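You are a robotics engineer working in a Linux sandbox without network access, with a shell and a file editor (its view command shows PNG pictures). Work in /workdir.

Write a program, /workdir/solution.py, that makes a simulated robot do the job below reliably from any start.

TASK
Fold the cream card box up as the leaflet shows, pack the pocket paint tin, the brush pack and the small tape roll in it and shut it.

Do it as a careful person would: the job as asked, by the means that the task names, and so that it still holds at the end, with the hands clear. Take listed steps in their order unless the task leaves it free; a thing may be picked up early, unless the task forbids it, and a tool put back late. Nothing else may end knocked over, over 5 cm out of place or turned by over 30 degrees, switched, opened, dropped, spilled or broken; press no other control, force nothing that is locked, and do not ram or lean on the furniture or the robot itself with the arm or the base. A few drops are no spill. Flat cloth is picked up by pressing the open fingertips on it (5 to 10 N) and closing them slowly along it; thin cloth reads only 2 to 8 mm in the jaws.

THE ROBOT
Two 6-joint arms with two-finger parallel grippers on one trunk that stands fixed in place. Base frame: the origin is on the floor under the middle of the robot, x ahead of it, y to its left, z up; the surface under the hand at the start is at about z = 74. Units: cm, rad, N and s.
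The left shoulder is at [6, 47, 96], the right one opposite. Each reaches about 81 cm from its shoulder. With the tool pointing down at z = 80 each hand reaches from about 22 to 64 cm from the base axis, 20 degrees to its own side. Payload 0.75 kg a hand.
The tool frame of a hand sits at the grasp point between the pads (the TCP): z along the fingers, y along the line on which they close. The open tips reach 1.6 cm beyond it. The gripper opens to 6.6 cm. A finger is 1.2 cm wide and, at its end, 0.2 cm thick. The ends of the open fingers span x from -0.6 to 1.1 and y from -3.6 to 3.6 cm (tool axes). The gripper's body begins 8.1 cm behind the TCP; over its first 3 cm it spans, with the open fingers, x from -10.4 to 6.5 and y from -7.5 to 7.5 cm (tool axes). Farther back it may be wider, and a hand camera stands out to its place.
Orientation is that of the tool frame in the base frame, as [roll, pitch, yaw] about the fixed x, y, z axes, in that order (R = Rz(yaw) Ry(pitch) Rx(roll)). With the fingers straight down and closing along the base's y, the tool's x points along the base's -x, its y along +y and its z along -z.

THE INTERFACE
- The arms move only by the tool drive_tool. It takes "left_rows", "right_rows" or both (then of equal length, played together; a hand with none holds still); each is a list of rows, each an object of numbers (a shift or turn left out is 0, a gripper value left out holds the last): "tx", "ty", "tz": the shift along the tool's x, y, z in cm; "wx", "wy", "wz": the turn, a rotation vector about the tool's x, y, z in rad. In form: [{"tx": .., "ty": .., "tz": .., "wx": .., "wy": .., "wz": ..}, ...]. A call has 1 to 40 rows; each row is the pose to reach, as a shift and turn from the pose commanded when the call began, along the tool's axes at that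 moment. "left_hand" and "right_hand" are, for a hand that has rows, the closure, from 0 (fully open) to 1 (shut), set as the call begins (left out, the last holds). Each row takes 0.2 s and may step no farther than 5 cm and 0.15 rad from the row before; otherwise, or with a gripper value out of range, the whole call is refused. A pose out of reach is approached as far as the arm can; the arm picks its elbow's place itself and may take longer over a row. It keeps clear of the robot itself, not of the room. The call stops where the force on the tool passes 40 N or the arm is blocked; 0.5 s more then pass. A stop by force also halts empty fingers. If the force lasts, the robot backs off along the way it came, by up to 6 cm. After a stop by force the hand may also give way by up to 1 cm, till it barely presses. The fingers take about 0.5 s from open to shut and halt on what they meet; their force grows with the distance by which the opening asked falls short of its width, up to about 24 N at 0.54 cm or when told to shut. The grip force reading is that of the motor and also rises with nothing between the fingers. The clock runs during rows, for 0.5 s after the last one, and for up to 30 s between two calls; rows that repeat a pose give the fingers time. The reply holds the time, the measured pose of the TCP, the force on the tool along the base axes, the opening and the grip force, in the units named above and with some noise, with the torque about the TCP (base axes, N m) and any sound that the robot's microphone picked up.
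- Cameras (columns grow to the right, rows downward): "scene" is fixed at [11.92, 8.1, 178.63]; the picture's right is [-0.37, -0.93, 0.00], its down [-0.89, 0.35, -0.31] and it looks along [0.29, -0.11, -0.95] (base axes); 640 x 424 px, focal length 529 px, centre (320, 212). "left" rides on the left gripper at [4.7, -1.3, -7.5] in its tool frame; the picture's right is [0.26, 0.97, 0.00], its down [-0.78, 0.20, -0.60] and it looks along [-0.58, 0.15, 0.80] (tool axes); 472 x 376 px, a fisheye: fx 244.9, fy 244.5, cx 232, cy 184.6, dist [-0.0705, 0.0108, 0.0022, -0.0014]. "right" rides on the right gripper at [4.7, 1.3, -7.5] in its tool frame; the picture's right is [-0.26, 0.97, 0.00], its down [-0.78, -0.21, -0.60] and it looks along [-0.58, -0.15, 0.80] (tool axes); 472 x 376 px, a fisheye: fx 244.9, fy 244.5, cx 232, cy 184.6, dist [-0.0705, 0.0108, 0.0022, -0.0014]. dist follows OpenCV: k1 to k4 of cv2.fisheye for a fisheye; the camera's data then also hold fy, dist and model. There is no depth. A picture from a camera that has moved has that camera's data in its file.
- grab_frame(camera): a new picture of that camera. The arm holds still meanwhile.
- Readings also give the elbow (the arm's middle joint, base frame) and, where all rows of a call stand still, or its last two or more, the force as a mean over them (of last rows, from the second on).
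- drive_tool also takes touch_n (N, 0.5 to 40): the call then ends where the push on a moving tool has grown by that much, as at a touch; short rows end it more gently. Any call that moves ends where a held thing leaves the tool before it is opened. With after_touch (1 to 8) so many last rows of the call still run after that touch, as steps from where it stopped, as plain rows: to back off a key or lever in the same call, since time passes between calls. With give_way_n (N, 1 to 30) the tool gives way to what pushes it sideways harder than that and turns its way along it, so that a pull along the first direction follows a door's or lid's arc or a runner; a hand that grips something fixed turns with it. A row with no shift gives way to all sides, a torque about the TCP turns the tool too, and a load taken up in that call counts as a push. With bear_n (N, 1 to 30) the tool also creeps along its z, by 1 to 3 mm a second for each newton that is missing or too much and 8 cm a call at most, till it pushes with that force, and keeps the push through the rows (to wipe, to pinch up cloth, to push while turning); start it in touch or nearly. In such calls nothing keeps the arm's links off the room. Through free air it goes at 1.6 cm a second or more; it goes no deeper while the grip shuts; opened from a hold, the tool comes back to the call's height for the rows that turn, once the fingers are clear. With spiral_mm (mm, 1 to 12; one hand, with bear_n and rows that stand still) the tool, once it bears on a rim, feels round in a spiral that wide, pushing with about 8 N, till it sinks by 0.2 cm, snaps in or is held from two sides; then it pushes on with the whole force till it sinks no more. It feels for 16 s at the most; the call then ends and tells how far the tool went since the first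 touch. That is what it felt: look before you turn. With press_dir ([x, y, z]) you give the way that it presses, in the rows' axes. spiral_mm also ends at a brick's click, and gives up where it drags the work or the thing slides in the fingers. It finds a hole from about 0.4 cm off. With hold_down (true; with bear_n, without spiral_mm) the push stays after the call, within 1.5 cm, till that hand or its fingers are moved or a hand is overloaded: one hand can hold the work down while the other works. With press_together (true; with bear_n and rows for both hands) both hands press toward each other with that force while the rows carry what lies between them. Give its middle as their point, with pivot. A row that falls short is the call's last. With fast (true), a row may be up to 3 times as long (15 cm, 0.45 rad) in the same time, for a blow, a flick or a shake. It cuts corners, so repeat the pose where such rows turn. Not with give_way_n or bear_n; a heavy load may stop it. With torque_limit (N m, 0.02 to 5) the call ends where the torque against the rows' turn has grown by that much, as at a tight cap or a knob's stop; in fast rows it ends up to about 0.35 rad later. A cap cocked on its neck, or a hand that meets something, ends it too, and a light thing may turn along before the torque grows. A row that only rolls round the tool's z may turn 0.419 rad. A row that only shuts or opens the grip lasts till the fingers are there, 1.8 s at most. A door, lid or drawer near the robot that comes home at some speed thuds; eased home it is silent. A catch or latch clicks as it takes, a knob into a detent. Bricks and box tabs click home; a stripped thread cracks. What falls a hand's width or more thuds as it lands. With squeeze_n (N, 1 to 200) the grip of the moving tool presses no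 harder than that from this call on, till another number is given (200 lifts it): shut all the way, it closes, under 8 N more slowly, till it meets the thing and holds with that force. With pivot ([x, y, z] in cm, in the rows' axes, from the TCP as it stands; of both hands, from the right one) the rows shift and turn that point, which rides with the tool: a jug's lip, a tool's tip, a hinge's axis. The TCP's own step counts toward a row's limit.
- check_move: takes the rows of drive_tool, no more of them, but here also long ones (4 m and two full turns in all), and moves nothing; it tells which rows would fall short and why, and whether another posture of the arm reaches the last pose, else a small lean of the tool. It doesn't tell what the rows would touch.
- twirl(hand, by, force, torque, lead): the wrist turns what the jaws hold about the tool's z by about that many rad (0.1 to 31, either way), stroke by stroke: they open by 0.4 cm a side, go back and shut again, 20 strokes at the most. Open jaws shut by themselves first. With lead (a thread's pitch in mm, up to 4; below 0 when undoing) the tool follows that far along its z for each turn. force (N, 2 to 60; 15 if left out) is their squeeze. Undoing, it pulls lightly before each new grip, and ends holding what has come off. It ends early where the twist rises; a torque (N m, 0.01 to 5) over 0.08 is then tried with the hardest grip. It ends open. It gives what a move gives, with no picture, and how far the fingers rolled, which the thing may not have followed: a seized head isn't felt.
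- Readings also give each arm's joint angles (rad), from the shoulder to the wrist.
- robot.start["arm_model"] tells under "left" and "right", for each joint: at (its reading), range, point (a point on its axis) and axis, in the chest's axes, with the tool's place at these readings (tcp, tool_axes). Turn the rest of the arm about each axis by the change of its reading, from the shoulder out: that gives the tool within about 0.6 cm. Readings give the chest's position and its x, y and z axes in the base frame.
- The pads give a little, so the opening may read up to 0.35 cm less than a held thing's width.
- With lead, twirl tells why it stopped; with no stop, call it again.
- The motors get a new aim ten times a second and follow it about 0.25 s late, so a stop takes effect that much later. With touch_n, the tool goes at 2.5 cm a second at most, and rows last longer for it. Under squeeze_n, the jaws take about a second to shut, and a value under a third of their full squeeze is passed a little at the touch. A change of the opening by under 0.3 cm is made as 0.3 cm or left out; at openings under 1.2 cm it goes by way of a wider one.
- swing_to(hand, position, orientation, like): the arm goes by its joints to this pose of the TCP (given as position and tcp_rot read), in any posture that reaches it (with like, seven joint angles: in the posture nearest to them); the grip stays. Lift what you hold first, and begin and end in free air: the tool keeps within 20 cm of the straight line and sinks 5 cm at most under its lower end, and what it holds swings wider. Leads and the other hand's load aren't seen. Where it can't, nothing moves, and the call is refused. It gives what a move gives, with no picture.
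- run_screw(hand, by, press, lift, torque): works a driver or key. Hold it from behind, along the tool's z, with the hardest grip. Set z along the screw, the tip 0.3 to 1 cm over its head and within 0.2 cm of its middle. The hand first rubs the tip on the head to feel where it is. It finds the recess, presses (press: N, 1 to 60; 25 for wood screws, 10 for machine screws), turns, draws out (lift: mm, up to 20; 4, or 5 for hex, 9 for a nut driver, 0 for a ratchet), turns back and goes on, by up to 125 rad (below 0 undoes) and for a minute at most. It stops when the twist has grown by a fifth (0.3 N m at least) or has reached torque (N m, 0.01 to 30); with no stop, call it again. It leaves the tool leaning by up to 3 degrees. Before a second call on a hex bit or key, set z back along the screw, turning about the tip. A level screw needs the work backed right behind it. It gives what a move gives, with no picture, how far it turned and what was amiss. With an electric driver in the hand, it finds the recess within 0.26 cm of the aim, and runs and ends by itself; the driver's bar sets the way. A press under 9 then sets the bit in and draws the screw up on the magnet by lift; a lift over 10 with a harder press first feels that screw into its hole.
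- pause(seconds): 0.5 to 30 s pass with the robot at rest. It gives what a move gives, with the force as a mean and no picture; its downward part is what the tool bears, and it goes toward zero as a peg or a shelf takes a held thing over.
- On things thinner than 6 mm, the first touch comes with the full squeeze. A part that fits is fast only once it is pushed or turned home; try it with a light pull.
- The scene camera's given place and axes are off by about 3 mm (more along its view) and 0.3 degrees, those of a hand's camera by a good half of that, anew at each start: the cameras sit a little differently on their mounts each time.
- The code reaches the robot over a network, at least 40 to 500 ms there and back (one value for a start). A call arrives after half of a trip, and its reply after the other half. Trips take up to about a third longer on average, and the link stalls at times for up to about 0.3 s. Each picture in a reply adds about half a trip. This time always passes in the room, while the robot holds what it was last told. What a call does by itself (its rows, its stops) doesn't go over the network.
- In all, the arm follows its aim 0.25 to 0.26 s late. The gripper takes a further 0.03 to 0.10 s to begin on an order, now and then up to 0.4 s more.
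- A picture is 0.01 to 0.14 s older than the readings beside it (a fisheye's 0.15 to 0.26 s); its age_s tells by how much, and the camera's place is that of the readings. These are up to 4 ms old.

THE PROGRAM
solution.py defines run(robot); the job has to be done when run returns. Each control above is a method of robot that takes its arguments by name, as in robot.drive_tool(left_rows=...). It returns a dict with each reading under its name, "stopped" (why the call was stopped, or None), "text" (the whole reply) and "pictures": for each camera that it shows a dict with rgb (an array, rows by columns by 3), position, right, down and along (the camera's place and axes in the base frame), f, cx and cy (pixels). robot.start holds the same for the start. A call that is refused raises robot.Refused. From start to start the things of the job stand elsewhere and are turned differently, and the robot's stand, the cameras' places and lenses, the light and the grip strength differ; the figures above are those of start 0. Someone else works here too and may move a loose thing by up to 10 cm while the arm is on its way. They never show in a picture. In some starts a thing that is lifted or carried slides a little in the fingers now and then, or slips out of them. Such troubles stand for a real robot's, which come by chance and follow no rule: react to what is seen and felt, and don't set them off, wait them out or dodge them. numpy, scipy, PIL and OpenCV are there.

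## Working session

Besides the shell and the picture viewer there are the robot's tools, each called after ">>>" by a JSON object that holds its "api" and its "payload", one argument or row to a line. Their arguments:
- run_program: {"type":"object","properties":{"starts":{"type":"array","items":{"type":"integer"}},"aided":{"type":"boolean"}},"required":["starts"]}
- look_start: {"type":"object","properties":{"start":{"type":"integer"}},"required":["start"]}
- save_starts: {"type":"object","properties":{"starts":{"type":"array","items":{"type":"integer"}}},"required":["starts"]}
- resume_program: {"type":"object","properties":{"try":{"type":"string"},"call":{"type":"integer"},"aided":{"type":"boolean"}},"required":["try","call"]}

Start 0 reads:
t: 0.0
left_position: [33.91, 10.3, 103.66]
left_tcp_rot: [3.13, -0.009, 3.141]
left_force: [-0.7, -0.7, 0.4]
left_wrist_torque: [0.03, 0.0, -0.01]
left_finger_gap: 6.6
left_grasp_force: 0.1
left_joint angles: [0.92, 0.374, 0.0, 1.136, 0.0, 1.649, 0.92]
left_elbow: [16.0, 33.9, 121.8]
right_position: [35.8, -21.63, 104.98]
right_tcp_rot: [-3.136, -0.007, -3.141]
right_force: [0.3, -0.5, 0.8]
right_wrist_torque: [-0.03, 0.02, -0.02]
right_finger_gap: 6.6
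right_grasp_force: 0.1
right_joint angles: [0.705, 0.113, 0.0, 1.463, 0.002, 1.574, 0.703]
right_elbow: [13.09, -40.98, 125.1]
chest position: [-0.01, 0.0, 96.0]
chest axes: [[1.0, 0.0, 0.0], [0.0, 1.0, 0.0], [0.0, 0.0, 1.0]]
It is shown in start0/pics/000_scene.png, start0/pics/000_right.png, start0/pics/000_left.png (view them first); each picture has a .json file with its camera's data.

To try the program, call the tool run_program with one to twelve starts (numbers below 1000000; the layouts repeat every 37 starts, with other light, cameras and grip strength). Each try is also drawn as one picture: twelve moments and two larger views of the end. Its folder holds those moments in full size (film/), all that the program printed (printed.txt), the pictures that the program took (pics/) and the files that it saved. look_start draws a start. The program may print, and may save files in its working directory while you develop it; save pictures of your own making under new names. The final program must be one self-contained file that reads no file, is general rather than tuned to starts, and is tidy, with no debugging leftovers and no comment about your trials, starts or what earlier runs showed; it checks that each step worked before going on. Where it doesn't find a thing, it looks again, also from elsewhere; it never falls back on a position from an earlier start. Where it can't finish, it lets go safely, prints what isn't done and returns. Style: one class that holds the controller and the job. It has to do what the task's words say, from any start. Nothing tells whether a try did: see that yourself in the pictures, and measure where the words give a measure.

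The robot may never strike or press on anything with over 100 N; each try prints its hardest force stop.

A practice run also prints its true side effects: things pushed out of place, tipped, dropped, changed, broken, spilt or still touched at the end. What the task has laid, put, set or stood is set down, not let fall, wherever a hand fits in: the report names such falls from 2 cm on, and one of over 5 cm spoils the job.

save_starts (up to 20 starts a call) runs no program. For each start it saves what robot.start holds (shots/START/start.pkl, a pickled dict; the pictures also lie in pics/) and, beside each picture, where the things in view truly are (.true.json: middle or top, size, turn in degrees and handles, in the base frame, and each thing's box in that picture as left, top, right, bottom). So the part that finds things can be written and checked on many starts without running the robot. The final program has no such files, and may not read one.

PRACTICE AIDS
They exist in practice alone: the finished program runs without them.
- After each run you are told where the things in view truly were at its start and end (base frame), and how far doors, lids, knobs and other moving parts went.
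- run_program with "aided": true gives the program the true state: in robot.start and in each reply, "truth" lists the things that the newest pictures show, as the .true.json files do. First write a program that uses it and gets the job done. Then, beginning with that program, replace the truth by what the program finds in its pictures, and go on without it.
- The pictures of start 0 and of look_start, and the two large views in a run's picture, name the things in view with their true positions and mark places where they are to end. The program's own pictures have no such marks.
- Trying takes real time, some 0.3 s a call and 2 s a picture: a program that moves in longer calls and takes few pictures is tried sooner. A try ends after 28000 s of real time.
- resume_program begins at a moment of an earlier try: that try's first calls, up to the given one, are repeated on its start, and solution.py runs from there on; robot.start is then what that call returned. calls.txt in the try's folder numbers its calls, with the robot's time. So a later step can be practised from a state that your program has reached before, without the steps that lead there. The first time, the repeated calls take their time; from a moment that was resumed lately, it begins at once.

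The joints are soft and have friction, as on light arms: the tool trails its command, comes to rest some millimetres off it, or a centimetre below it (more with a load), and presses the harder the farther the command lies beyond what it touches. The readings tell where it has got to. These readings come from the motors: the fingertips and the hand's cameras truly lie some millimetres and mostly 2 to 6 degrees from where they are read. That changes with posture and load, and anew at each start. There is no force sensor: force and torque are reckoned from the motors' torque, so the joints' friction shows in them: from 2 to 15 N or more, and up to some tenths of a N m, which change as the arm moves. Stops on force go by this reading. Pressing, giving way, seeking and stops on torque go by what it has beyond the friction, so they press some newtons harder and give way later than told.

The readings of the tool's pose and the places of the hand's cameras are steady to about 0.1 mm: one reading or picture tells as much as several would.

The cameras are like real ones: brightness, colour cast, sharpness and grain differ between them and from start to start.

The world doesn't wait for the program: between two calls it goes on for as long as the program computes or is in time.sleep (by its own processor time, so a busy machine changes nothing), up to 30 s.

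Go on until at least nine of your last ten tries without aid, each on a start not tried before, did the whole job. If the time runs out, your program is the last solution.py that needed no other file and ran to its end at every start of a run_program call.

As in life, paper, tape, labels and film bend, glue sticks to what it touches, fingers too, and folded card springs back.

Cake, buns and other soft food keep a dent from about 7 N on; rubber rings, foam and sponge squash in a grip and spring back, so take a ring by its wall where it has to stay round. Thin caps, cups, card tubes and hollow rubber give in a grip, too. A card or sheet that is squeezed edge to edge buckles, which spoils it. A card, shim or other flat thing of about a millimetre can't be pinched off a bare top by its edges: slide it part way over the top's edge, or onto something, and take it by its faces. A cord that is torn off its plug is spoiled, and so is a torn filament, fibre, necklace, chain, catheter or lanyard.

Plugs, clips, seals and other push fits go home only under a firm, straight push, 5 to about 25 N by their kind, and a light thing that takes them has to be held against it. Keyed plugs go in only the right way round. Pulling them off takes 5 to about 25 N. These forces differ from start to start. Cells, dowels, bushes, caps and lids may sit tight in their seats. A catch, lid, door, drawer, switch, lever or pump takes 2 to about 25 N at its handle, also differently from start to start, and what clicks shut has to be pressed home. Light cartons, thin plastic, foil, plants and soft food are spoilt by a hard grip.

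```bash
cd /workdir; ls -laR . | head -50; cat start0/pics/*.json; nproc; free -g; python3 -c "import cv2, scipy, numpy; print(cv2.__version__, scipy.__version__, numpy.__version__)"
```

```text
.:
total 16
drwxr-xr-x  4 agent agent 4096 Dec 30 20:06 .
drwxr-xr-x 22 root  root  4096 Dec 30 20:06 ..
drwxr-xr-x  2 agent agent 4096 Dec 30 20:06 pics
drwxr-xr-x  3 agent agent 4096 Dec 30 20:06 start0

./pics:
total 8
drwxr-xr-x 2 agent agent 4096 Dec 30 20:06 .
drwxr-xr-x 4 agent agent 4096 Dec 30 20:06 ..

./start0:
total 12
drwxr-xr-x 3 agent agent 4096 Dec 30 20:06 .
drwxr-xr-x 4 agent agent 4096 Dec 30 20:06 ..
drwxr-xr-x 2 agent agent 4096 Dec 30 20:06 pics

./start0/pics:
total 916
drwxr-xr-x 2 agent agent   4096 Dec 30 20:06 .
drwxr-xr-x 3 agent agent   4096 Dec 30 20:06 ..
-rw-r--r-- 1 agent agent    272 Jan  1  1970 000_left.json
-rw-r--r-- 1 agent agent 263629 Jan  1  1970 000_left.png
-rw-r--r-- 1 agent agent    275 Jan  1  1970 000_right.json
-rw-r--r-- 1 agent agent 247115 Jan  1  1970 000_right.png
-rw-r--r-- 1 agent agent    195 Jan  1  1970 000_scene.json
-rw-r--r-- 1 agent agent 397476 Jan  1  1970 000_scene.png
{"position": [29.32, 8.97, 111.15], "right": [-0.2552, 0.9668, 0.0133], "down": [0.7809, 0.1981, 0.5924], "along": [0.5701, 0.1615, -0.8055], "f": 244.9, "cx": 232.0, "cy": 184.6, "fy": 244.5, "dist": [-0.0705, 0.0108, 0.0022, -0.0014], "model": "fisheye", "age_s": 0.209}{"position": [31.06, -20.26, 112.64], "right": [0.2559, 0.9667, -0.0082], "down": [0.7797, -0.2015, 0.5928], "along": [0.5714, -0.158, -0.8053], "f": 244.9, "cx": 232.0, "cy": 184.6, "fy": 244.5, "dist": [-0.0705, 0.0108, 0.0022, -0.0014], "model": "fisheye", "age_s": 0.196}{"position": [11.92, 8.1, 178.63], "right": [-0.3665, -0.9304, 0.0], "down": [-0.8853, 0.3488, -0.3075], "along":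 [0.2861, -0.1127, -0.9516], "f": 529.1, "cx": 320.0, "cy": 212.0, "age_s": 0.088}2
               total        used        free      shared  buff/cache   available
Mem:               3           0           3           0           0           3
Swap:              0           0           0
4.12.0 1.16.1 2.3.5
```

View /workdir/start0/pics/000_scene.png

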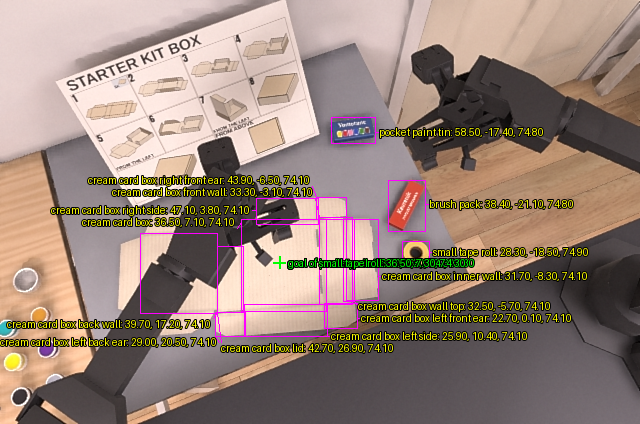

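View /workdir/start0/pics/000_right.png

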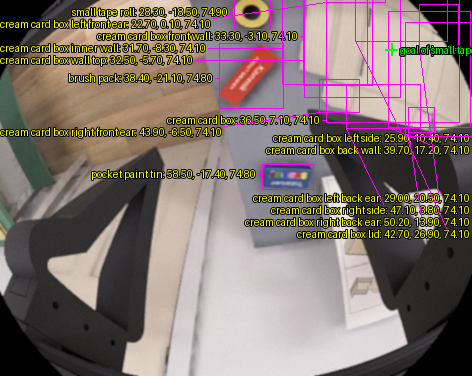

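View /workdir/start0/pics/000_left.png

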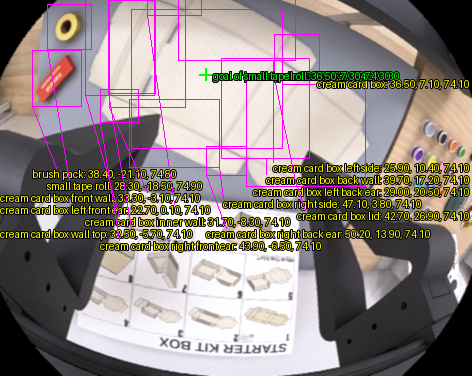

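>>> {"api": "save_starts", "payload": {
  "starts": [0,1,2,3,4,5,6,7,8,9,10,11,12,13,14,15,16,17,18,19]
}}

```text
shots/0: start.pkl, pics/000_scene.true.json, pics/000_right.true.json, pics/000_left.true.json
shots/1: start.pkl, pics/000_scene.true.json, pics/000_right.true.json, pics/000_left.true.json
shots/2: start.pkl, pics/000_scene.true.json, pics/000_right.true.json, pics/000_left.true.json
shots/3: start.pkl, pics/000_scene.true.json, pics/000_right.true.json, pics/000_left.true.json
shots/4: start.pkl, pics/000_scene.true.json, pics/000_right.true.json, pics/000_left.true.json
shots/5: start.pkl, pics/000_scene.true.json, pics/000_right.true.json, pics/000_left.true.json
shots/6: start.pkl, pics/000_scene.true.json, pics/000_right.true.json, pics/000_left.true.json
shots/7: start.pkl, pics/000_scene.true.json, pics/000_right.true.json, pics/000_left.true.json
shots/8: start.pkl, pics/000_scene.true.json, pics/000_right.true.json, pics/000_left.true.json
shots/9: start.pkl, pics/000_scene.true.json, pics/000_right.true.json, pics/000_left.true.json
shots/10: start.pkl, pics/000_scene.true.json, pics/000_right.true.json, pics/000_left.true.json
shots/11: start.pkl, pics/000_scene.true.json, pics/000_right.true.json, pics/000_left.true.json
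shots/12: start.pkl, pics/000_scene.true.json, pics/000_right.true.json, pics/000_left.true.json
shots/13: start.pkl, pics/000_scene.true.json, pics/000_right.true.json, pics/000_left.true.json
shots/14: start.pkl, pics/000_scene.true.json, pics/000_right.true.json, pics/000_left.true.json
shots/15: start.pkl, pics/000_scene.true.json, pics/000_right.true.json, pics/000_left.true.json
shots/16: start.pkl, pics/000_scene.true.json, pics/000_right.true.json, pics/000_left.true.json
shots/17: start.pkl, pics/000_scene.true.json, pics/000_right.true.json, pics/000_left.true.json
shots/18: start.pkl, pics/000_scene.true.json, pics/000_right.true.json, pics/000_left.true.json
shots/19: start.pkl, pics/000_scene.true.json, pics/000_right.true.json, pics/000_left.true.json
```

>>> {"api": "look_start", "payload": {
  "start": 1
}}

```text
t: 0.0
left_position: [33.26, 12.18, 100.78]
left_tcp_rot: [3.131, -0.007, 3.142]
left_force: [0.3, 0.6, -0.2]
left_wrist_torque: [0.0, 0.02, -0.04]
left_finger_gap: 6.59
left_grasp_force: 0.1
left_joint angles: [0.908, 0.3, 0.0, 1.342, 0.0, 1.511, 0.906]
left_elbow: [15.0, 35.51, 122.91]
right_position: [32.89, -13.08, 98.48]
right_tcp_rot: [-3.131, -0.007, -3.142]
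right_force: [-0.2, 0.6, -0.3]
right_wrist_torque: [0.01, 0.01, -0.01]
right_finger_gap: 6.59
right_grasp_force: 0.0
right_joint angles: [0.901, 0.278, 0.0, 1.454, 0.0, 1.424, 0.901]
right_elbow: [14.69, -36.09, 123.2]
chest position: [0.0, -0.01, 95.99]
chest axes: [[1.0, 0.0, 0.0], [0.0, 1.0, 0.0], [0.0, 0.0, 1.0]]
pictures: runs/002_start1/pics/000_scene.png, runs/002_start1/pics/000_right.png, runs/002_start1/pics/000_left.png
```

```bash
cd /workdir; ls -R shots/0 runs; cat shots/0/pics/000_scene.true.json | python3 -m json.tool --compact | sed 's/},{/},\n{/g'; python3 -c "
import pickle
d=pickle.load(open('shots/0/start.pkl','rb'))
for k,v in d.items():
    if k=='pictures':
        for c,p in v.items(): print(c,{a:(b if a!='rgb' else b.shape) for a,b in p.items()})
    else: print(k,repr(v))
"
```

```text
runs:
002_start1

runs/002_start1:
pics

runs/002_start1/pics:
000_left.json
000_left.png
000_right.json
000_right.png
000_scene.json
000_scene.png

shots/0:
pics
start.pkl

shots/0/pics:
000_left.json
000_left.png
000_left.true.json
000_right.json
000_right.png
000_right.true.json
000_scene.json
000_scene.png
000_scene.true.json
{"time_s":0.0,"things":[{"name":"cream card box","centre":[36.5,7.1,74.1],"size":[17.3,16.3,0.3],"yaw":-17.0,"tilt":0,"foot_top_z":[74.0,74.3],"box":[241,219,326,311]},
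{"name":"pocket paint tin","centre":[58.5,-17.4,74.8],"size":[9.0,4.6,1.7],"yaw":-103.0,"tilt":0,"foot_top_z":[74.0,75.7],"box":[331,117,375,143]},
{"name":"cream card box inside","top":[36.5,7.3,74.3],"size":[14.6,12.6],"yaw":-17.0},
{"name":"brush pack","centre":[38.4,-21.1,74.8],"size":[10.5,3.4,1.6],"yaw":-50.0,"tilt":0,"foot_top_z":[74.0,75.6],"box":[388,180,425,231]},
{"name":"small tape roll","centre":[28.3,-18.5,74.9],"size":[5.1,5.1,1.8],"yaw":4.0,"tilt":0,"foot_top_z":[74.0,75.8],"box":[402,241,429,267]},
{"name":"cream card box left side","centre":[25.9,10.4,74.1],"moves":"turns","axis":[0.3,0.95,0.0],"pivot":[28.2,9.7,74.1],"now":0.0,"shut_open":[90.0,0.0],"box":[244,304,327,336]},
{"name":"cream card box back wall","centre":[39.7,17.2,74.1],"moves":"turns","axis":[0.95,-0.3,0.0],"pivot":[38.9,14.9,74.1],"now":-0.0,"shut_open":[90.0,0.0],"box":[217,246,243,312]},
{"name":"cream card box left back ear","centre":[29.0,20.5,74.1],"handles":[[30.6,22.2,74.1]],"moves":"turns","axis":[0.95,-0.3,0.0],"pivot":[28.2,17.9,74.1],"now":0.0,"shut_open":[90.0,0.0],"box":[215,312,245,336]},
{"name":"cream card box front wall","centre":[33.3,-3.1,74.1],"moves":"turns","axis":[-0.95,0.3,0.0],"pivot":[34.1,-0.7,74.1],"now":-0.0,"shut_open":[90.0,0.0],"box":[319,217,352,304]},
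{"name":"cream card box right side","centre":[47.1,3.8,74.1],"moves":"turns","axis":[-0.3,-0.95,0.0],"pivot":[44.8,4.5,74.1],"now":0.0,"shut_open":[90.0,0.0],"box":[256,198,318,224]},
{"name":"cream card box left front ear","centre":[22.7,0.1,74.1],"handles":[[23.0,-2.3,74.1]],"moves":"turns","axis":[-0.95,0.3,0.0],"pivot":[23.5,3.0,74.1],"now":-0.0,"shut_open":[90.0,0.0],"box":[324,303,357,328]},
{"name":"cream card box inner wall","centre":[31.7,-8.3,74.1],"handles":[[31.2,-9.9,74.1]],"moves":"turns","axis":[-0.95,0.3,0.0],"pivot":[32.4,-6.0,74.1],"now":0.0,"shut_open":[90.0,0.0],"box":[346,219,378,300]},
{"name":"cream card box right back ear","centre":[50.2,13.9,74.1],"handles":[[50.5,16.0,74.1]],"moves":"turns","axis":[0.95,-0.3,0.0],"pivot":[49.5,11.2,74.1],"now":0.0,"shut_open":[90.0,0.0]},
{"name":"cream card box wall top","centre":[32.5,-5.7,74.1],"moves":"turns","axis":[-0.95,0.3,0.0],"pivot":[32.6,-5.4,74.1],"now":-0.0,"shut_open":[90.0,0.0],"box":[343,219,354,301]},
{"name":"cream card box lid","centre":[42.7,26.9,74.1],"moves":"turns","axis":[0.95,-0.3,0.0],"pivot":[40.4,19.6,74.1],"now":0.0,"shut_open":[90.0,0.0],"box":[140,233,217,313]},
{"name":"cream card box right front ear","centre":[43.9,-6.5,74.1],"handles":[[42.8,-8.5,74.1]],"moves":"turns","axis":[-0.95,0.3,0.0],"pivot":[44.8,-3.7,74.1],"now":-0.0,"shut_open":[90.0,0.0],"box":[316,197,346,219]}]}
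stopped None
text 't: 0.0\nleft_position: [33.91, 10.3, 103.66]\nleft_tcp_rot: [3.13, -0.009, 3.141]\nleft_force: [-0.7, -0.7, 0.4]\nleft_wrist_torque: [0.03, 0.0, -0.01]\nleft_finger_gap: 6.6\nleft_grasp_force: 0.1\nleft_joint angles: [0.92, 0.374, 0.0, 1.136, 0.0, 1.649, 0.92]\nleft_elbow: [16.0, 33.9, 121.8]\nright_position: [35.8, -21.63, 104.98]\nright_tcp_rot: [-3.136, -0.007, -3.141]\nright_force: [0.3, -0.5, 0.8]\nright_wrist_torque: [-0.03, 0.02, -0.02]\nright_finger_gap: 6.6\nright_grasp_force: 0.1\nright_joint angles: [0.705, 0.113, 0.0, 1.463, 0.002, 1.574, 0.703]\nright_elbow: [13.09, -40.98, 125.1]\nchest position: [-0.01, 0.0, 96.0]\nchest axes: [[1.0, 0.0, 0.0], [0.0, 1.0, 0.0], [0.0, 0.0, 1.0]]'
t 0.0
left_position [33.91, 10.3, 103.66]
left_tcp_rot [3.13, -0.009, 3.141]
left_force [-0.7, -0.7, 0.4]
left_wrist_torque [0.03, 0.0, -0.01]
left_finger_gap 6.6
left_grasp_force 0.1
left_joint angles [0.92, 0.374, 0.0, 1.136, 0.0, 1.649, 0.92]
left_elbow [16.0, 33.9, 121.8]
right_position [35.8, -21.63, 104.98]
right_tcp_rot [-3.136, -0.007, -3.141]
right_force [0.3, -0.5, 0.8]
right_wrist_torque [-0.03, 0.02, -0.02]
right_finger_gap 6.6
right_grasp_force 0.1
right_joint angles [0.705, 0.113, 0.0, 1.463, 0.002, 1.574, 0.703]
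right_elbow [13.09, -40.98, 125.1]
chest position [-0.01, 0.0, 96.0]
chest axes [[1.0, 0.0, 0.0], [0.0, 1.0, 0.0], [0.0, 0.0, 1.0]]
scene {'position': array([ 11.92,   8.1 , 178.63]), 'right': array([-0.3665, -0.9304,  0.    ]), 'down': array([-0.8853,  0.3488, -0.3075]), 'along': array([ 0.2861, -0.1127, -0.9516]), 'f': 529.1, 'cx': 320.0, 'cy': 212.0, 'age_s': 0.088, 'rgb': (424, 640, 3)}
right {'position': array([ 31.06, -20.26, 112.64]), 'right': array([ 0.2559,  0.9667, -0.0082]), 'down': array([ 0.7797, -0.2015,  0.5928]), 'along': array([ 0.5714, -0.158 , -0.8053]), 'f': 244.9, 'cx': 232.0, 'cy': 184.6, 'fy': 244.5, 'dist': array([-0.0705,  0.0108,  0.0022, -0.0014]), 'model': 'fisheye', 'age_s': 0.196, 'rgb': (376, 472, 3)}
left {'position': array([ 29.32,   8.97, 111.15]), 'right': array([-0.2552,  0.9668,  0.0133]), 'down': array([0.7809, 0.1981, 0.5924]), 'along': array([ 0.5701,  0.1615, -0.8055]), 'f': 244.9, 'cx': 232.0, 'cy': 184.6, 'fy': 244.5, 'dist': array([-0.0705,  0.0108,  0.0022, -0.0014]), 'model': 'fisheye', 'age_s': 0.209, 'rgb': (376, 472, 3)}
arm_model {'left': {'at': [0.92031, 0.3728, 0.0, 1.13551, 0.0, 1.64916, 0.91926], 'range': [[-3.05433, 3.05433], [-1.81514, 1.22173], [0.0, 0.0], [0.03491, 3.10669], [-3.05433, 3.05433], [-1.8326, 2.19911], [-3.05433, 3.05433]], 'point': [[6.0, 47.0, -4.8], [6.0, 47.0, 0.0], [6.0, 47.0, 0.0], [15.98, 33.89, 25.77], [28.06, 18.0, 27.02], [34.11, 10.06, 27.64], [34.01, 10.2, 17.17]], 'axis': [[0.0, 0.0, -1.0], [0.7958, 0.6056, 0.0], [0.0, 0.0, 0.0], [0.7958, 0.6056, 0.0], [-0.6044, 0.7943, -0.0623], [0.7958, 0.6056, 0.0001], [0.0096, -0.0127, 0.9999]], 'slides': [False, False, False, False, False, False, False], 'tcp': [33.92, 10.32, 7.67], 'tool_axes': [[-1.0, 0.0003, 0.0088], [0.0004, 0.9999, 0.0127], [-0.0088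, 0.0127, -0.9999]]}, 'right': {'at': [0.70511, 0.11414, 0.0, 1.46293, 0.00105, 1.57411, 0.70389], 'range': [[-3.05433, 3.05433], [-1.81514, 1.22173], [0.0, 0.0], [0.03491, 3.10669], [-3.05433, 3.05433], [-1.8326, 2.19911], [-3.05433, 3.05433]], 'point': [[6.0, -47.0, -4.81], [6.0, -47.0, 0.0], [6.0, -47.0, 0.0], [13.11, -40.95, 29.13], [28.34, -27.99, 29.0], [35.95, -21.51, 28.94], [35.87, -21.57, 18.47]], 'axis': [[0.0, 0.0, 1.0], [-0.6481, 0.7616, 0.0], [0.0, 0.0, 0.0], [-0.6481, 0.7616, 0.0], [0.7616, 0.6481, -0.0062], [-0.6481, 0.7616, 0.001], [-0.0078, -0.0053, -1.0]], 'slides': [False, False, False, False, False, False, False], 'tcp': [35.8, -21.62, 8.97], 'tool_axes': [[-1.0, -0.0004, 0.007], [-0.0004, 1.0, -0.0053], [-0.007, -0.0053, -1.0]]}}
```

View /workdir/runs/002_start1/pics/000_scene.png

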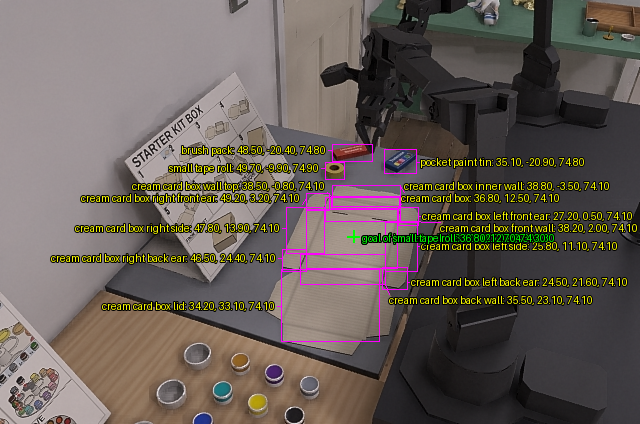

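```bash
cd /workdir; mkdir -p dev; cat > dev/mont.py <<'E'
import pickle,numpy as np,cv2,sys
def load(s): return pickle.load(open(f'/workdir/shots/{s}/start.pkl','rb'))
if __name__=='__main__':
    for k in range(3):
        ims=[]
        for s in range(k*6,k*6+6):
            d=load(s); im=d['scene']['rgb'][:,:,::-1].copy()
            im=cv2.resize(im,(640,424))
            cv2.putText(im,str(s),(5,25),0,0.9,(0,0,255),2); ims.append(im)
        cv2.imwrite(f'/workdir/dev/m{k}.png',np.vstack([np.hstack(ims[:3]),np.hstack(ims[3:])]))
    for s in range(20):
        d=load(s); c=d['scene']; print(s,c['position'],c['along'],c['f'],c['rgb'].shape,d['left']['rgb'].shape,d['left']['f'],d['left_position'],d['right_position'], d['arm_model']['left']['point'][1], d['chest position'])
E
python3 dev/mont.py
python3 - <<'E'
import json
for s in range(20):
    th={}
    for c in ['scene','left','right']:
        for t in json.load(open(f'/workdir/shots/{s}/pics/000_{c}.true.json'))['things']: th[t['name']]=t
    print(s,[(n[:6],th[n].get('centre',th[n].get('top')),th[n]['size'],th[n]['yaw']) for n in ['cream card box','cream card box inside','pocket paint tin','brush pack','small tape roll'] if n in th], [n for n in th if not n.startswith('cream') and n not in ['pocket paint tin','brush pack','small tape roll']])
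E
```

```text
0 [('cream ', [36.5, 7.1, 74.1], [17.3, 16.3, 0.3], -17.0), ('cream ', [36.5, 7.3, 74.3], [14.6, 12.6], -17.0), ('pocket', [58.5, -17.4, 74.8], [9.0, 4.6, 1.7], -103.0), ('brush ', [38.4, -21.1, 74.8], [10.5, 3.4, 1.6], -50.0), ('small ', [28.3, -18.5, 74.9], [5.1, 5.1, 1.8], 4.0)] []
1 [('cream ', [36.8, 12.5, 74.1], [17.3, 16.3, 0.3], 7.0), ('cream ', [36.8, 12.7, 74.3], [14.6, 12.6], 7.0), ('pocket', [35.1, -20.9, 74.8], [9.0, 4.6, 1.7], -109.0), ('brush ', [48.5, -20.4, 74.8], [10.5, 3.4, 1.6], 43.0), ('small ', [49.7, -9.9, 74.9], [5.1, 5.1, 1.8], 159.0)] []
2 [('cream ', [38.2, 12.1, 74.1], [17.3, 16.3, 0.3], 18.0), ('cream ', [38.1, 12.3, 74.3], [14.6, 12.6], 18.0), ('pocket', [53.0, -14.2, 74.8], [9.0, 4.6, 1.7], -125.0), ('brush ', [39.9, -17.3, 74.8], [10.5, 3.4, 1.6], -121.0), ('small ', [27.9, -18.0, 74.9], [5.1, 5.1, 1.8], -41.0)] []
3 [('cream ', [38.8, 17.7, 74.1], [17.3, 16.3, 0.3], 36.0), ('cream ', [38.7, 17.8, 74.3], [14.6, 12.6], 36.0), ('pocket', [64.3, -14.1, 74.8], [9.0, 4.6, 1.7], -2.0), ('brush ', [34.0, -5.6, 74.8], [10.5, 3.4, 1.6], -11.0), ('small ', [34.2, -15.3, 74.9], [5.1, 5.1, 1.8], 36.0)] []
4 [('cream ', [44.3, 5.4, 74.1], [17.3, 16.3, 0.3], -7.0), ('cream ', [44.3, 5.6, 74.3], [14.6, 12.6], -7.0), ('pocket', [63.2, -18.0, 74.8], [9.0, 4.6, 1.7], -57.0), ('brush ', [42.5, -19.5, 74.8], [10.5, 3.4, 1.6], 140.0), ('small ', [27.4, -16.0, 74.9], [5.1, 5.1, 1.8], -57.0)] []
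5 [('cream ', [45.4, 14.1, 74.1], [17.3, 16.3, 0.3], 25.0), ('cream ', [45.3, 14.3, 74.3], [14.6, 12.6], 25.0), ('pocket', [52.9, -9.8, 74.8], [9.0, 4.6, 1.7], -68.0), ('brush ', [35.3, -9.4, 74.8], [10.5, 3.4, 1.6], 17.0), ('small ', [30.8, -16.9, 74.9], [5.1, 5.1, 1.8], 177.0)] []
6 [('cream ', [44.6, 6.9, 74.1], [17.3, 16.3, 0.3], -19.0), ('cream ', [44.7, 7.1, 74.3], [14.6, 12.6], -19.0), ('pocket', [60.8, -18.1, 74.8], [9.0, 4.6, 1.7], 4.0), ('brush ', [48.9, -19.5, 74.8], [10.5, 3.4, 1.6], -49.0), ('small ', [36.0, -16.6, 74.9], [5.1, 5.1, 1.8], 62.0)] []
7 [('cream ', [40.8, 24.9, 74.1], [17.3, 16.3, 0.3], -16.0), ('cream ', [40.9, 25.0, 74.3], [14.6, 12.6], -16.0), ('pocket', [53.0, -7.5, 74.8], [9.0, 4.6, 1.7], 91.0), ('brush ', [33.8, 0.9, 74.8], [10.5, 3.4, 1.6], -158.0), ('small ', [37.9, -9.1, 74.9], [5.1, 5.1, 1.8], 159.0)] []
8 [('cream ', [38.8, 5.5, 74.1], [17.3, 16.3, 0.3], 32.0), ('cream ', [38.7, 5.6, 74.3], [14.6, 12.6], 32.0), ('pocket', [48.7, -16.7, 74.8], [9.0, 4.6, 1.7], -132.0), ('brush ', [26.3, -19.5, 74.8], [10.5, 3.4, 1.6], 92.0), ('small ', [34.4, -20.6, 74.9], [5.1, 5.1, 1.8], -35.0)] []
9 [('cream ', [45.7, 14.8, 74.1], [17.3, 16.3, 0.3], -4.0), ('cream ', [45.7, 15.0, 74.3], [14.6, 12.6], -4.0), ('pocket', [56.3, -12.8, 74.8], [9.0, 4.6, 1.7], 56.0), ('brush ', [47.2, -12.9, 74.8], [10.5, 3.4, 1.6], 86.0), ('small ', [34.6, -14.4, 74.9], [5.1, 5.1, 1.8], -2.0)] []
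10 [('cream ', [44.5, 18.7, 74.1], [17.3, 16.3, 0.3], -6.0), ('cream ', [44.6, 18.9, 74.3], [14.6, 12.6], -6.0), ('pocket', [59.6, -8.5, 74.8], [9.0, 4.6, 1.7], -31.0), ('brush ', [49.6, -9.4, 74.8], [10.5, 3.4, 1.6], 98.0), ('small ', [61.6, -18.3, 74.9], [5.1, 5.1, 1.8], 123.0)] []
11 [('cream ', [44.7, 10.7, 74.1], [17.3, 16.3, 0.3], 8.0), ('cream ', [44.7, 10.8, 74.3], [14.6, 12.6], 8.0), ('pocket', [56.7, -13.9, 74.8], [9.0, 4.6, 1.7], -46.0), ('brush ', [40.5, -15.0, 74.8], [10.5, 3.4, 1.6], 128.0), ('small ', [31.0, -21.1, 74.9], [5.1, 5.1, 1.8], 178.0)] []
12 [('cream ', [38.9, -4.8, 74.1], [17.3, 16.3, 0.3], 17.0), ('cream ', [38.9, -4.6, 74.3], [14.6, 12.6], 17.0), ('pocket', [40.6, -29.6, 74.8], [9.0, 4.6, 1.7], -35.0), ('brush ', [54.4, -29.5, 74.8], [10.5, 3.4, 1.6], 89.0), ('small ', [28.8, -28.0, 74.9], [5.1, 5.1, 1.8], 75.0)] []
13 [('cream ', [39.9, 2.0, 74.1], [17.3, 16.3, 0.3], 0.0), ('cream ', [39.9, 2.2, 74.3], [14.6, 12.6], 0.0), ('pocket', [62.4, -29.0, 74.8], [9.0, 4.6, 1.7], -166.0), ('brush ', [41.8, -26.2, 74.8], [10.5, 3.4, 1.6], 32.0), ('small ', [28.0, -22.1, 74.9], [5.1, 5.1, 1.8], 157.0)] []
14 [('cream ', [37.8, 10.7, 74.1], [17.3, 16.3, 0.3], -7.0), ('cream ', [37.8, 10.9, 74.3], [14.6, 12.6], -7.0), ('pocket', [36.5, -15.1, 74.8], [9.0, 4.6, 1.7], 60.0), ('brush ', [49.6, -14.1, 74.8], [10.5, 3.4, 1.6], 90.0), ('small ', [57.1, -19.2, 74.9], [5.1, 5.1, 1.8], 65.0)] []
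15 [('cream ', [43.4, 24.2, 74.1], [17.3, 16.3, 0.3], -7.0), ('cream ', [43.4, 24.3, 74.3], [14.6, 12.6], -7.0), ('pocket', [37.7, -7.8, 74.8], [9.0, 4.6, 1.7], 92.0), ('brush ', [56.6, -3.0, 74.8], [10.5, 3.4, 1.6], 112.0), ('small ', [31.2, -17.7, 74.9], [5.1, 5.1, 1.8], 144.0)] []
16 [('cream ', [35.1, 8.8, 74.1], [17.3, 16.3, 0.3], 13.0), ('cream ', [35.1, 8.9, 74.3], [14.6, 12.6], 13.0), ('pocket', [51.7, -22.2, 74.8], [9.0, 4.6, 1.7], -91.0), ('brush ', [43.6, -18.8, 74.8], [10.5, 3.4, 1.6], 75.0), ('small ', [30.5, -17.5, 74.9], [5.1, 5.1, 1.8], -60.0)] []
17 [('cream ', [39.6, 13.9, 74.1], [17.3, 16.3, 0.3], 3.0), ('cream ', [39.6, 14.1, 74.3], [14.6, 12.6], 3.0), ('pocket', [57.5, -19.9, 74.8], [9.0, 4.6, 1.7], 169.0), ('brush ', [44.9, -19.0, 74.8], [10.5, 3.4, 1.6], -116.0), ('small ', [34.6, -14.6, 74.9], [5.1, 5.1, 1.8], 64.0)] []
18 [('cream ', [41.6, 3.2, 74.1], [17.3, 16.3, 0.3], 8.0), ('cream ', [41.6, 3.3, 74.3], [14.6, 12.6], 8.0), ('pocket', [67.1, -26.5, 74.8], [9.0, 4.6, 1.7], 71.0), ('brush ', [58.6, -19.7, 74.8], [10.5, 3.4, 1.6], 101.0), ('small ', [39.2, -22.5, 74.9], [5.1, 5.1, 1.8], 12.0)] []
19 [('cream ', [44.6, 8.3, 74.1], [17.3, 16.3, 0.3], -7.0), ('cream ', [44.7, 8.4, 74.3], [14.6, 12.6], -7.0), ('pocket', [56.6, -24.0, 74.8], [9.0, 4.6, 1.7], -159.0), ('brush ', [41.5, -25.1, 74.8], [10.5, 3.4, 1.6], -22.0), ('small ', [47.3, -16.1, 74.9], [5.1, 5.1, 1.8], 6.0)] []Traceback (most recent call last):
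  File "/workdir/dev/mont.py", line 7, in <module>
    d=load(s); im=d['scene']['rgb'][:,:,::-1].copy()
                  ~^^^^^^^^^
KeyError: 'scene'
```

View /workdir/dev/m0.png

```text
The path /workdir/dev/m0.png does not exist. Please provide a valid path.
```

View /workdir/dev/m1.png

```text
The path /workdir/dev/m1.png does not exist. Please provide a valid path.
```

```bash
cd /workdir; sed -i "s/def load(s): return pickle.load(open(f'\/workdir\/shots\/{s}\/start.pkl','rb'))/def load(s):\n    d=pickle.load(open(f'\/workdir\/shots\/{s}\/start.pkl','rb')); d.update(d['pictures']); return d/" dev/mont.py; python3 dev/mont.py
```

```text
0 [ 11.92   8.1  178.63] [ 0.2861 -0.1127 -0.9516] 529.1 (424, 640, 3) (376, 472, 3) 244.9 [33.91, 10.3, 103.66] [35.8, -21.63, 104.98] [6.0, 47.0, 0.0] [-0.01, 0.0, 96.0]
1 [  7.58 108.38 160.3 ] [ 0.2866 -0.7304 -0.62  ] 582.5 (424, 640, 3) (376, 472, 3) 244.9 [33.26, 12.18, 100.78] [32.89, -13.08, 98.48] [6.0, 47.0, 0.0] [0.0, -0.01, 95.99]
2 [ -1.83  13.4  173.32] [ 0.3993 -0.1182 -0.9092] 542.5 (424, 640, 3) (376, 472, 3) 244.9 [32.73, 13.55, 104.42] [32.55, -14.06, 105.63] [6.0, 47.0, 0.0] [0.0, 0.01, 96.01]
3 [  1.95  78.47 145.64] [ 0.3233 -0.6935 -0.6439] 465.8 (424, 640, 3) (376, 472, 3) 244.9 [32.51, 13.98, 100.21] [33.22, -12.32, 101.63] [6.0, 47.0, 0.0] [-0.02, -0.0, 96.0]
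4 [ 15.64  -3.14 178.55] [ 0.1746 -0.0184 -0.9845] 388.1 (424, 640, 3) (376, 472, 3) 244.9 [40.02, 12.13, 97.09] [47.95, -34.04, 96.83] [6.0, 47.0, 0.0] [0.0, 0.0, 96.01]
5 [  8.85 -15.08 208.45] [ 0.1922  0.1768 -0.9653] 552.7 (424, 640, 3) (376, 472, 3) 244.9 [33.23, 12.05, 98.45] [32.38, -14.27, 100.93] [6.0, 47.0, 0.0] [-0.0, 0.0, 95.99]
6 [  4.95  14.36 172.36] [ 0.4344 -0.1727 -0.884 ] 582.5 (424, 640, 3) (376, 472, 3) 244.9 [33.26, 12.25, 104.98] [37.12, -19.21, 103.4] [6.0, 47.0, 0.0] [0.01, 0.01, 96.0]
7 [ -1.22  20.7  208.66] [ 0.3109 -0.0066 -0.9504] 582.5 (424, 640, 3) (376, 472, 3) 244.9 [36.05, 31.78, 99.32] [35.0, -5.19, 100.17] [6.0, 47.0, 0.0] [-0.0, -0.01, 96.0]
8 [ 17.12 -12.28 176.64] [ 0.1627  0.0516 -0.9853] 406.3 (424, 640, 3) (376, 472, 3) 244.9 [28.51, 5.54, 107.33] [39.71, -33.37, 107.66] [6.0, 47.0, 0.0] [0.01, 0.0, 96.01]
9 [ -4.22  22.61 208.46] [ 0.3728 -0.1221 -0.9199] 582.5 (424, 640, 3) (376, 472, 3) 244.9 [30.86, 17.41, 106.54] [32.69, -13.64, 103.01] [6.0, 47.0, 0.0] [-0.0, -0.0, 96.0]
10 [  6.55  25.58 210.59] [ 0.3201 -0.1144 -0.9404] 582.5 (424, 640, 3) (376, 472, 3) 244.9 [32.66, 13.69, 103.07] [39.88, -12.48, 96.77] [6.0, 47.0, 0.0] [0.02, 0.0, 96.0]
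11 [  1.45   2.04 171.89] [ 0.3625  0.0037 -0.932 ] 511.6 (424, 640, 3) (376, 472, 3) 244.9 [34.37, 8.8, 104.29] [40.01, -28.06, 106.46] [6.0, 47.0, 0.0] [0.0, -0.01, 95.99]
12 [  8.14 -20.3  174.62] [ 0.2447  0.1327 -0.9605] 421.3 (424, 640, 3) (376, 472, 3) 244.9 [35.43, 0.65, 99.44] [28.52, -34.22, 105.43] [6.0, 47.0, 0.0] [0.01, 0.01, 96.0]
13 [  9.58  -8.21 180.65] [ 0.2469  0.0101 -0.969 ] 459.9 (424, 640, 3) (376, 472, 3) 244.9 [35.36, 1.04, 96.76] [43.75, -35.63, 102.99] [6.0, 47.0, 0.0] [-0.01, 0.01, 96.0]
14 [  9.94   7.85 176.95] [ 0.3082 -0.0146 -0.9512] 582.5 (424, 640, 3) (376, 472, 3) 244.9 [33.81, 10.35, 101.7] [32.93, -13.05, 105.18] [6.0, 47.0, 0.0] [0.03, -0.01, 95.99]
15 [ -2.94   6.96 212.3 ] [ 0.2837  0.0572 -0.9572] 582.5 (424, 640, 3) (376, 472, 3) 244.9 [32.26, 14.54, 102.52] [33.5, -11.42, 101.44] [6.0, 47.0, 0.0] [-0.01, -0.01, 95.99]
16 [ 10.19   6.08 176.64] [ 0.2739 -0.0621 -0.9598] 556.6 (424, 640, 3) (376, 472, 3) 244.9 [34.61, 7.65, 101.68] [39.8, -32.26, 102.49] [6.0, 47.0, 0.0] [0.0, 0.01, 96.01]
17 [ 11.99   6.78 179.26] [ 0.2593 -0.0012 -0.9658] 566.6 (424, 640, 3) (376, 472, 3) 244.9 [31.95, 15.26, 106.31] [41.54, -20.8, 98.57] [6.0, 47.0, 0.0] [-0.03, -0.01, 96.01]
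18 [ -7.18 -57.01 191.98] [ 0.4114  0.4097 -0.8142] 582.5 (424, 640, 3) (376, 472, 3) 244.9 [34.87, 6.12, 101.02] [36.92, -32.68, 105.85] [6.0, 47.0, 0.0] [0.02, -0.0, 96.0]
19 [ 25.89 -14.59 172.87] [ 0.2369  0.1615 -0.958 ] 486.2 (424, 640, 3) (376, 472, 3) 244.9 [34.49, 8.12, 100.64] [41.28, -30.6, 101.7] [6.0, 47.0, 0.0] [0.01, 0.01, 96.01]
```

View /workdir/dev/m0.png

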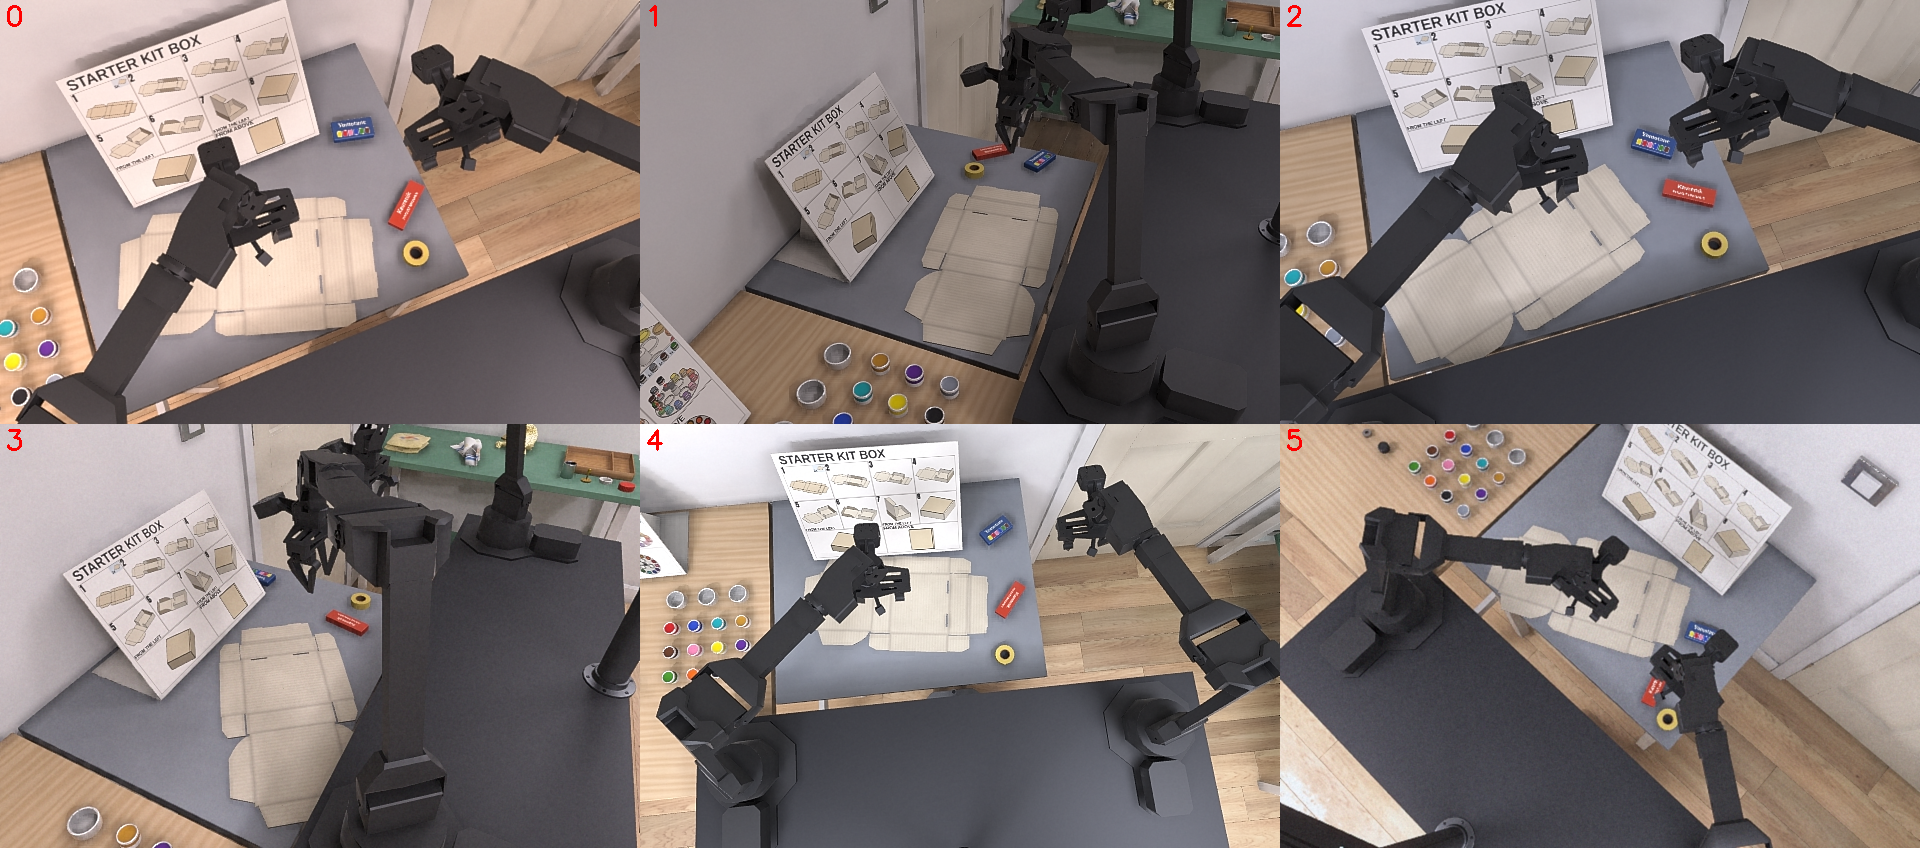

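View /workdir/dev/m1.png

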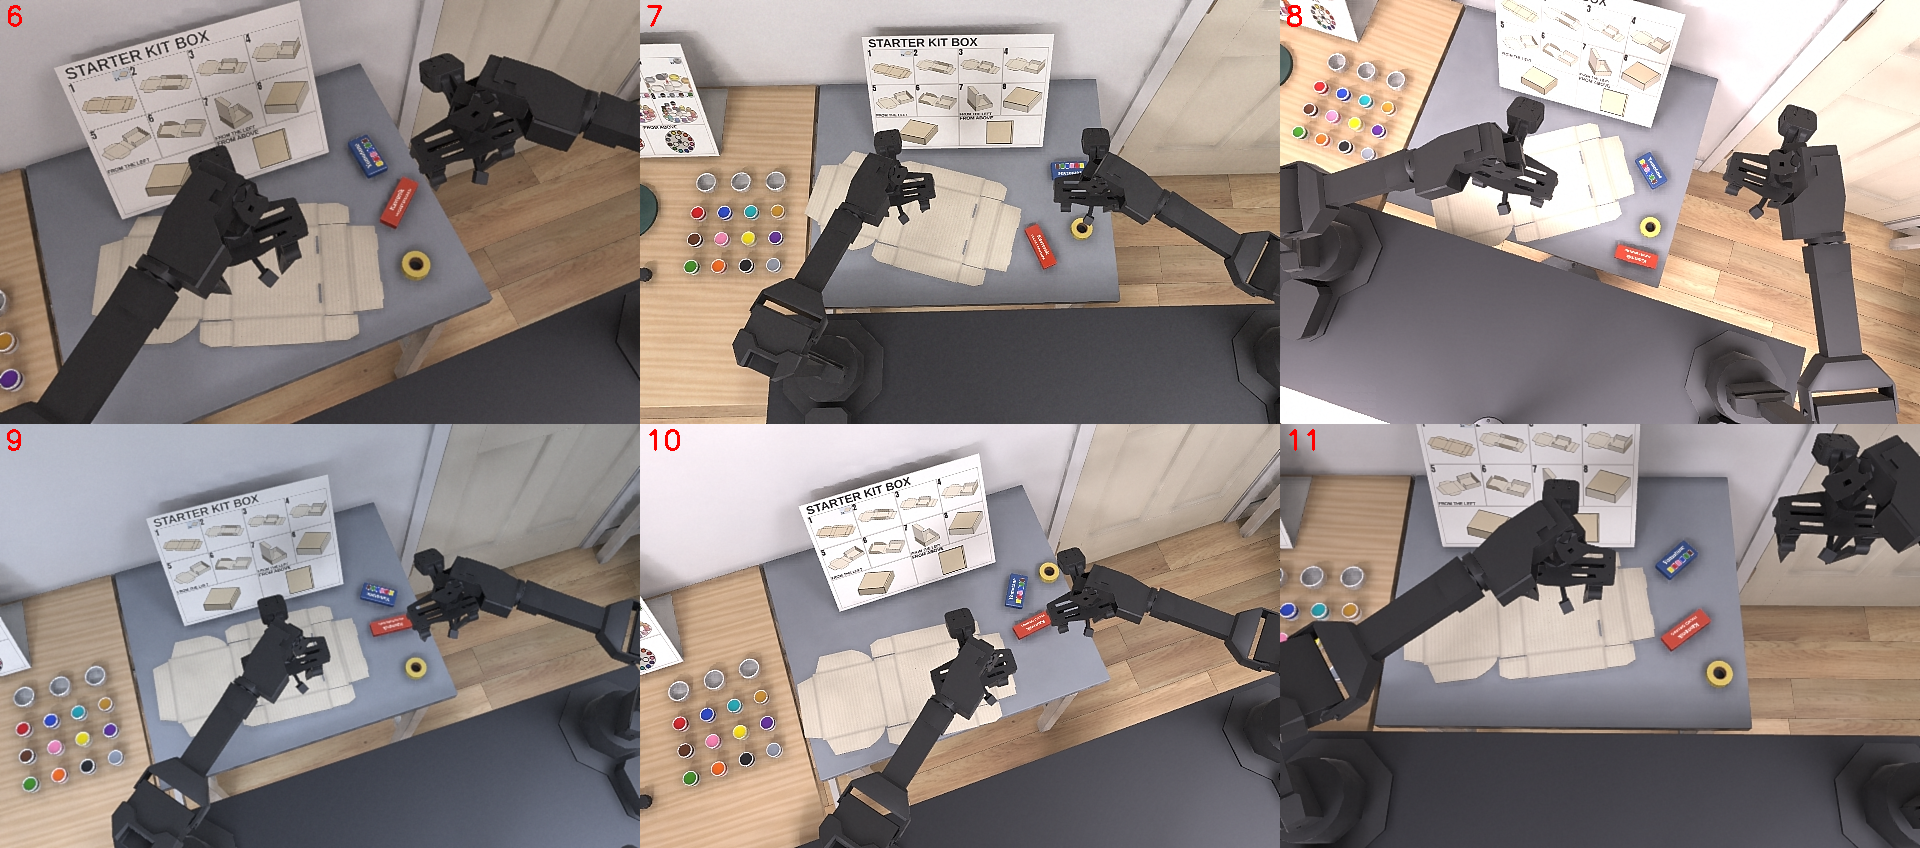

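```bash
cd /workdir; cat > solution.py <<'E'
import numpy as np, os, sys, cv2, pickle
from scipy.spatial.transform import Rotation as Rot
def rpy(r): return Rot.from_euler('xyz',r).as_matrix()
DOWN=np.diag([-1.,1,-1])
def Rz(d): return Rot.from_euler('z',d,degrees=True).as_matrix()
def Ry(d): return Rot.from_euler('y',d,degrees=True).as_matrix()
class C:
    def __init__(s,robot):
        s.r=robot; s.last=robot.start
        s.cmd={h:(np.array(robot.start[h+'_position']),rpy(robot.start[h+'_tcp_rot'])) for h in('left','right')}
    def go(s,h,p,R,**k):
        p0,R0=s.cmd[h]; p=np.array(p,float)
        d=R0.T@(p-p0); w=Rot.from_matrix(R0.T@R).as_rotvec()
        n=int(max(1,np.ceil(np.linalg.norm(d)/2.5),np.ceil(np.linalg.norm(w)/.12)))
        rows=[dict(zip(['tx','ty','tz','wx','wy','wz'],map(float,np.r_[d,w]*(i+1)/n))) for i in range(n)]
        s.last=s.r.drive_tool(**{h+'_rows':rows},**k); s.cmd[h]=(p,R)
        print(h,p,'->',s.last['text'], list(s.last.keys()), list(s.last['pictures'].keys()))
def run(robot):
    print(os.getcwd(), __file__ if '__file__' in globals() else None, os.path.exists('/workdir/dev/mont.py'))
    print([a for a in dir(robot) if not a.startswith('_')])
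    c=C(robot)
    print(robot.start.get('truth'))
    c.go('left',[28,45,104],DOWN)
    c.go('right',[28,-35,104],DOWN)
    r=robot.grab_frame(camera='scene'); print(r['text'], r.keys())
    c.go('left',[48,22,100],Rz(0)@Ry(-20)@DOWN)
    robot.grab_frame(camera='left')
    c.go('left',[54,26,96],Rz(0)@Ry(-10)@DOWN)
    robot.grab_frame(camera='left')
    c.go('left',[54,14,96],Rz(0)@Ry(-10)@DOWN)
    robot.grab_frame(camera='left')
    c.go('left',[40,24,98],Rz(0)@Ry(25)@DOWN)
    robot.grab_frame(camera='left')
    c.go('left',[40,10,92],Rz(0)@Ry(25)@DOWN)
    robot.grab_frame(camera='left')
    c.go('left',[40,40,92],Rz(0)@Ry(25)@DOWN)
    robot.grab_frame(camera='left')
    c.go('left',[40,30,100],Rz(0)@DOWN,left_hand=1.0)
    robot.grab_frame(camera='left')
    robot.grab_frame(camera='scene')
E
```

```text
(no output)
```

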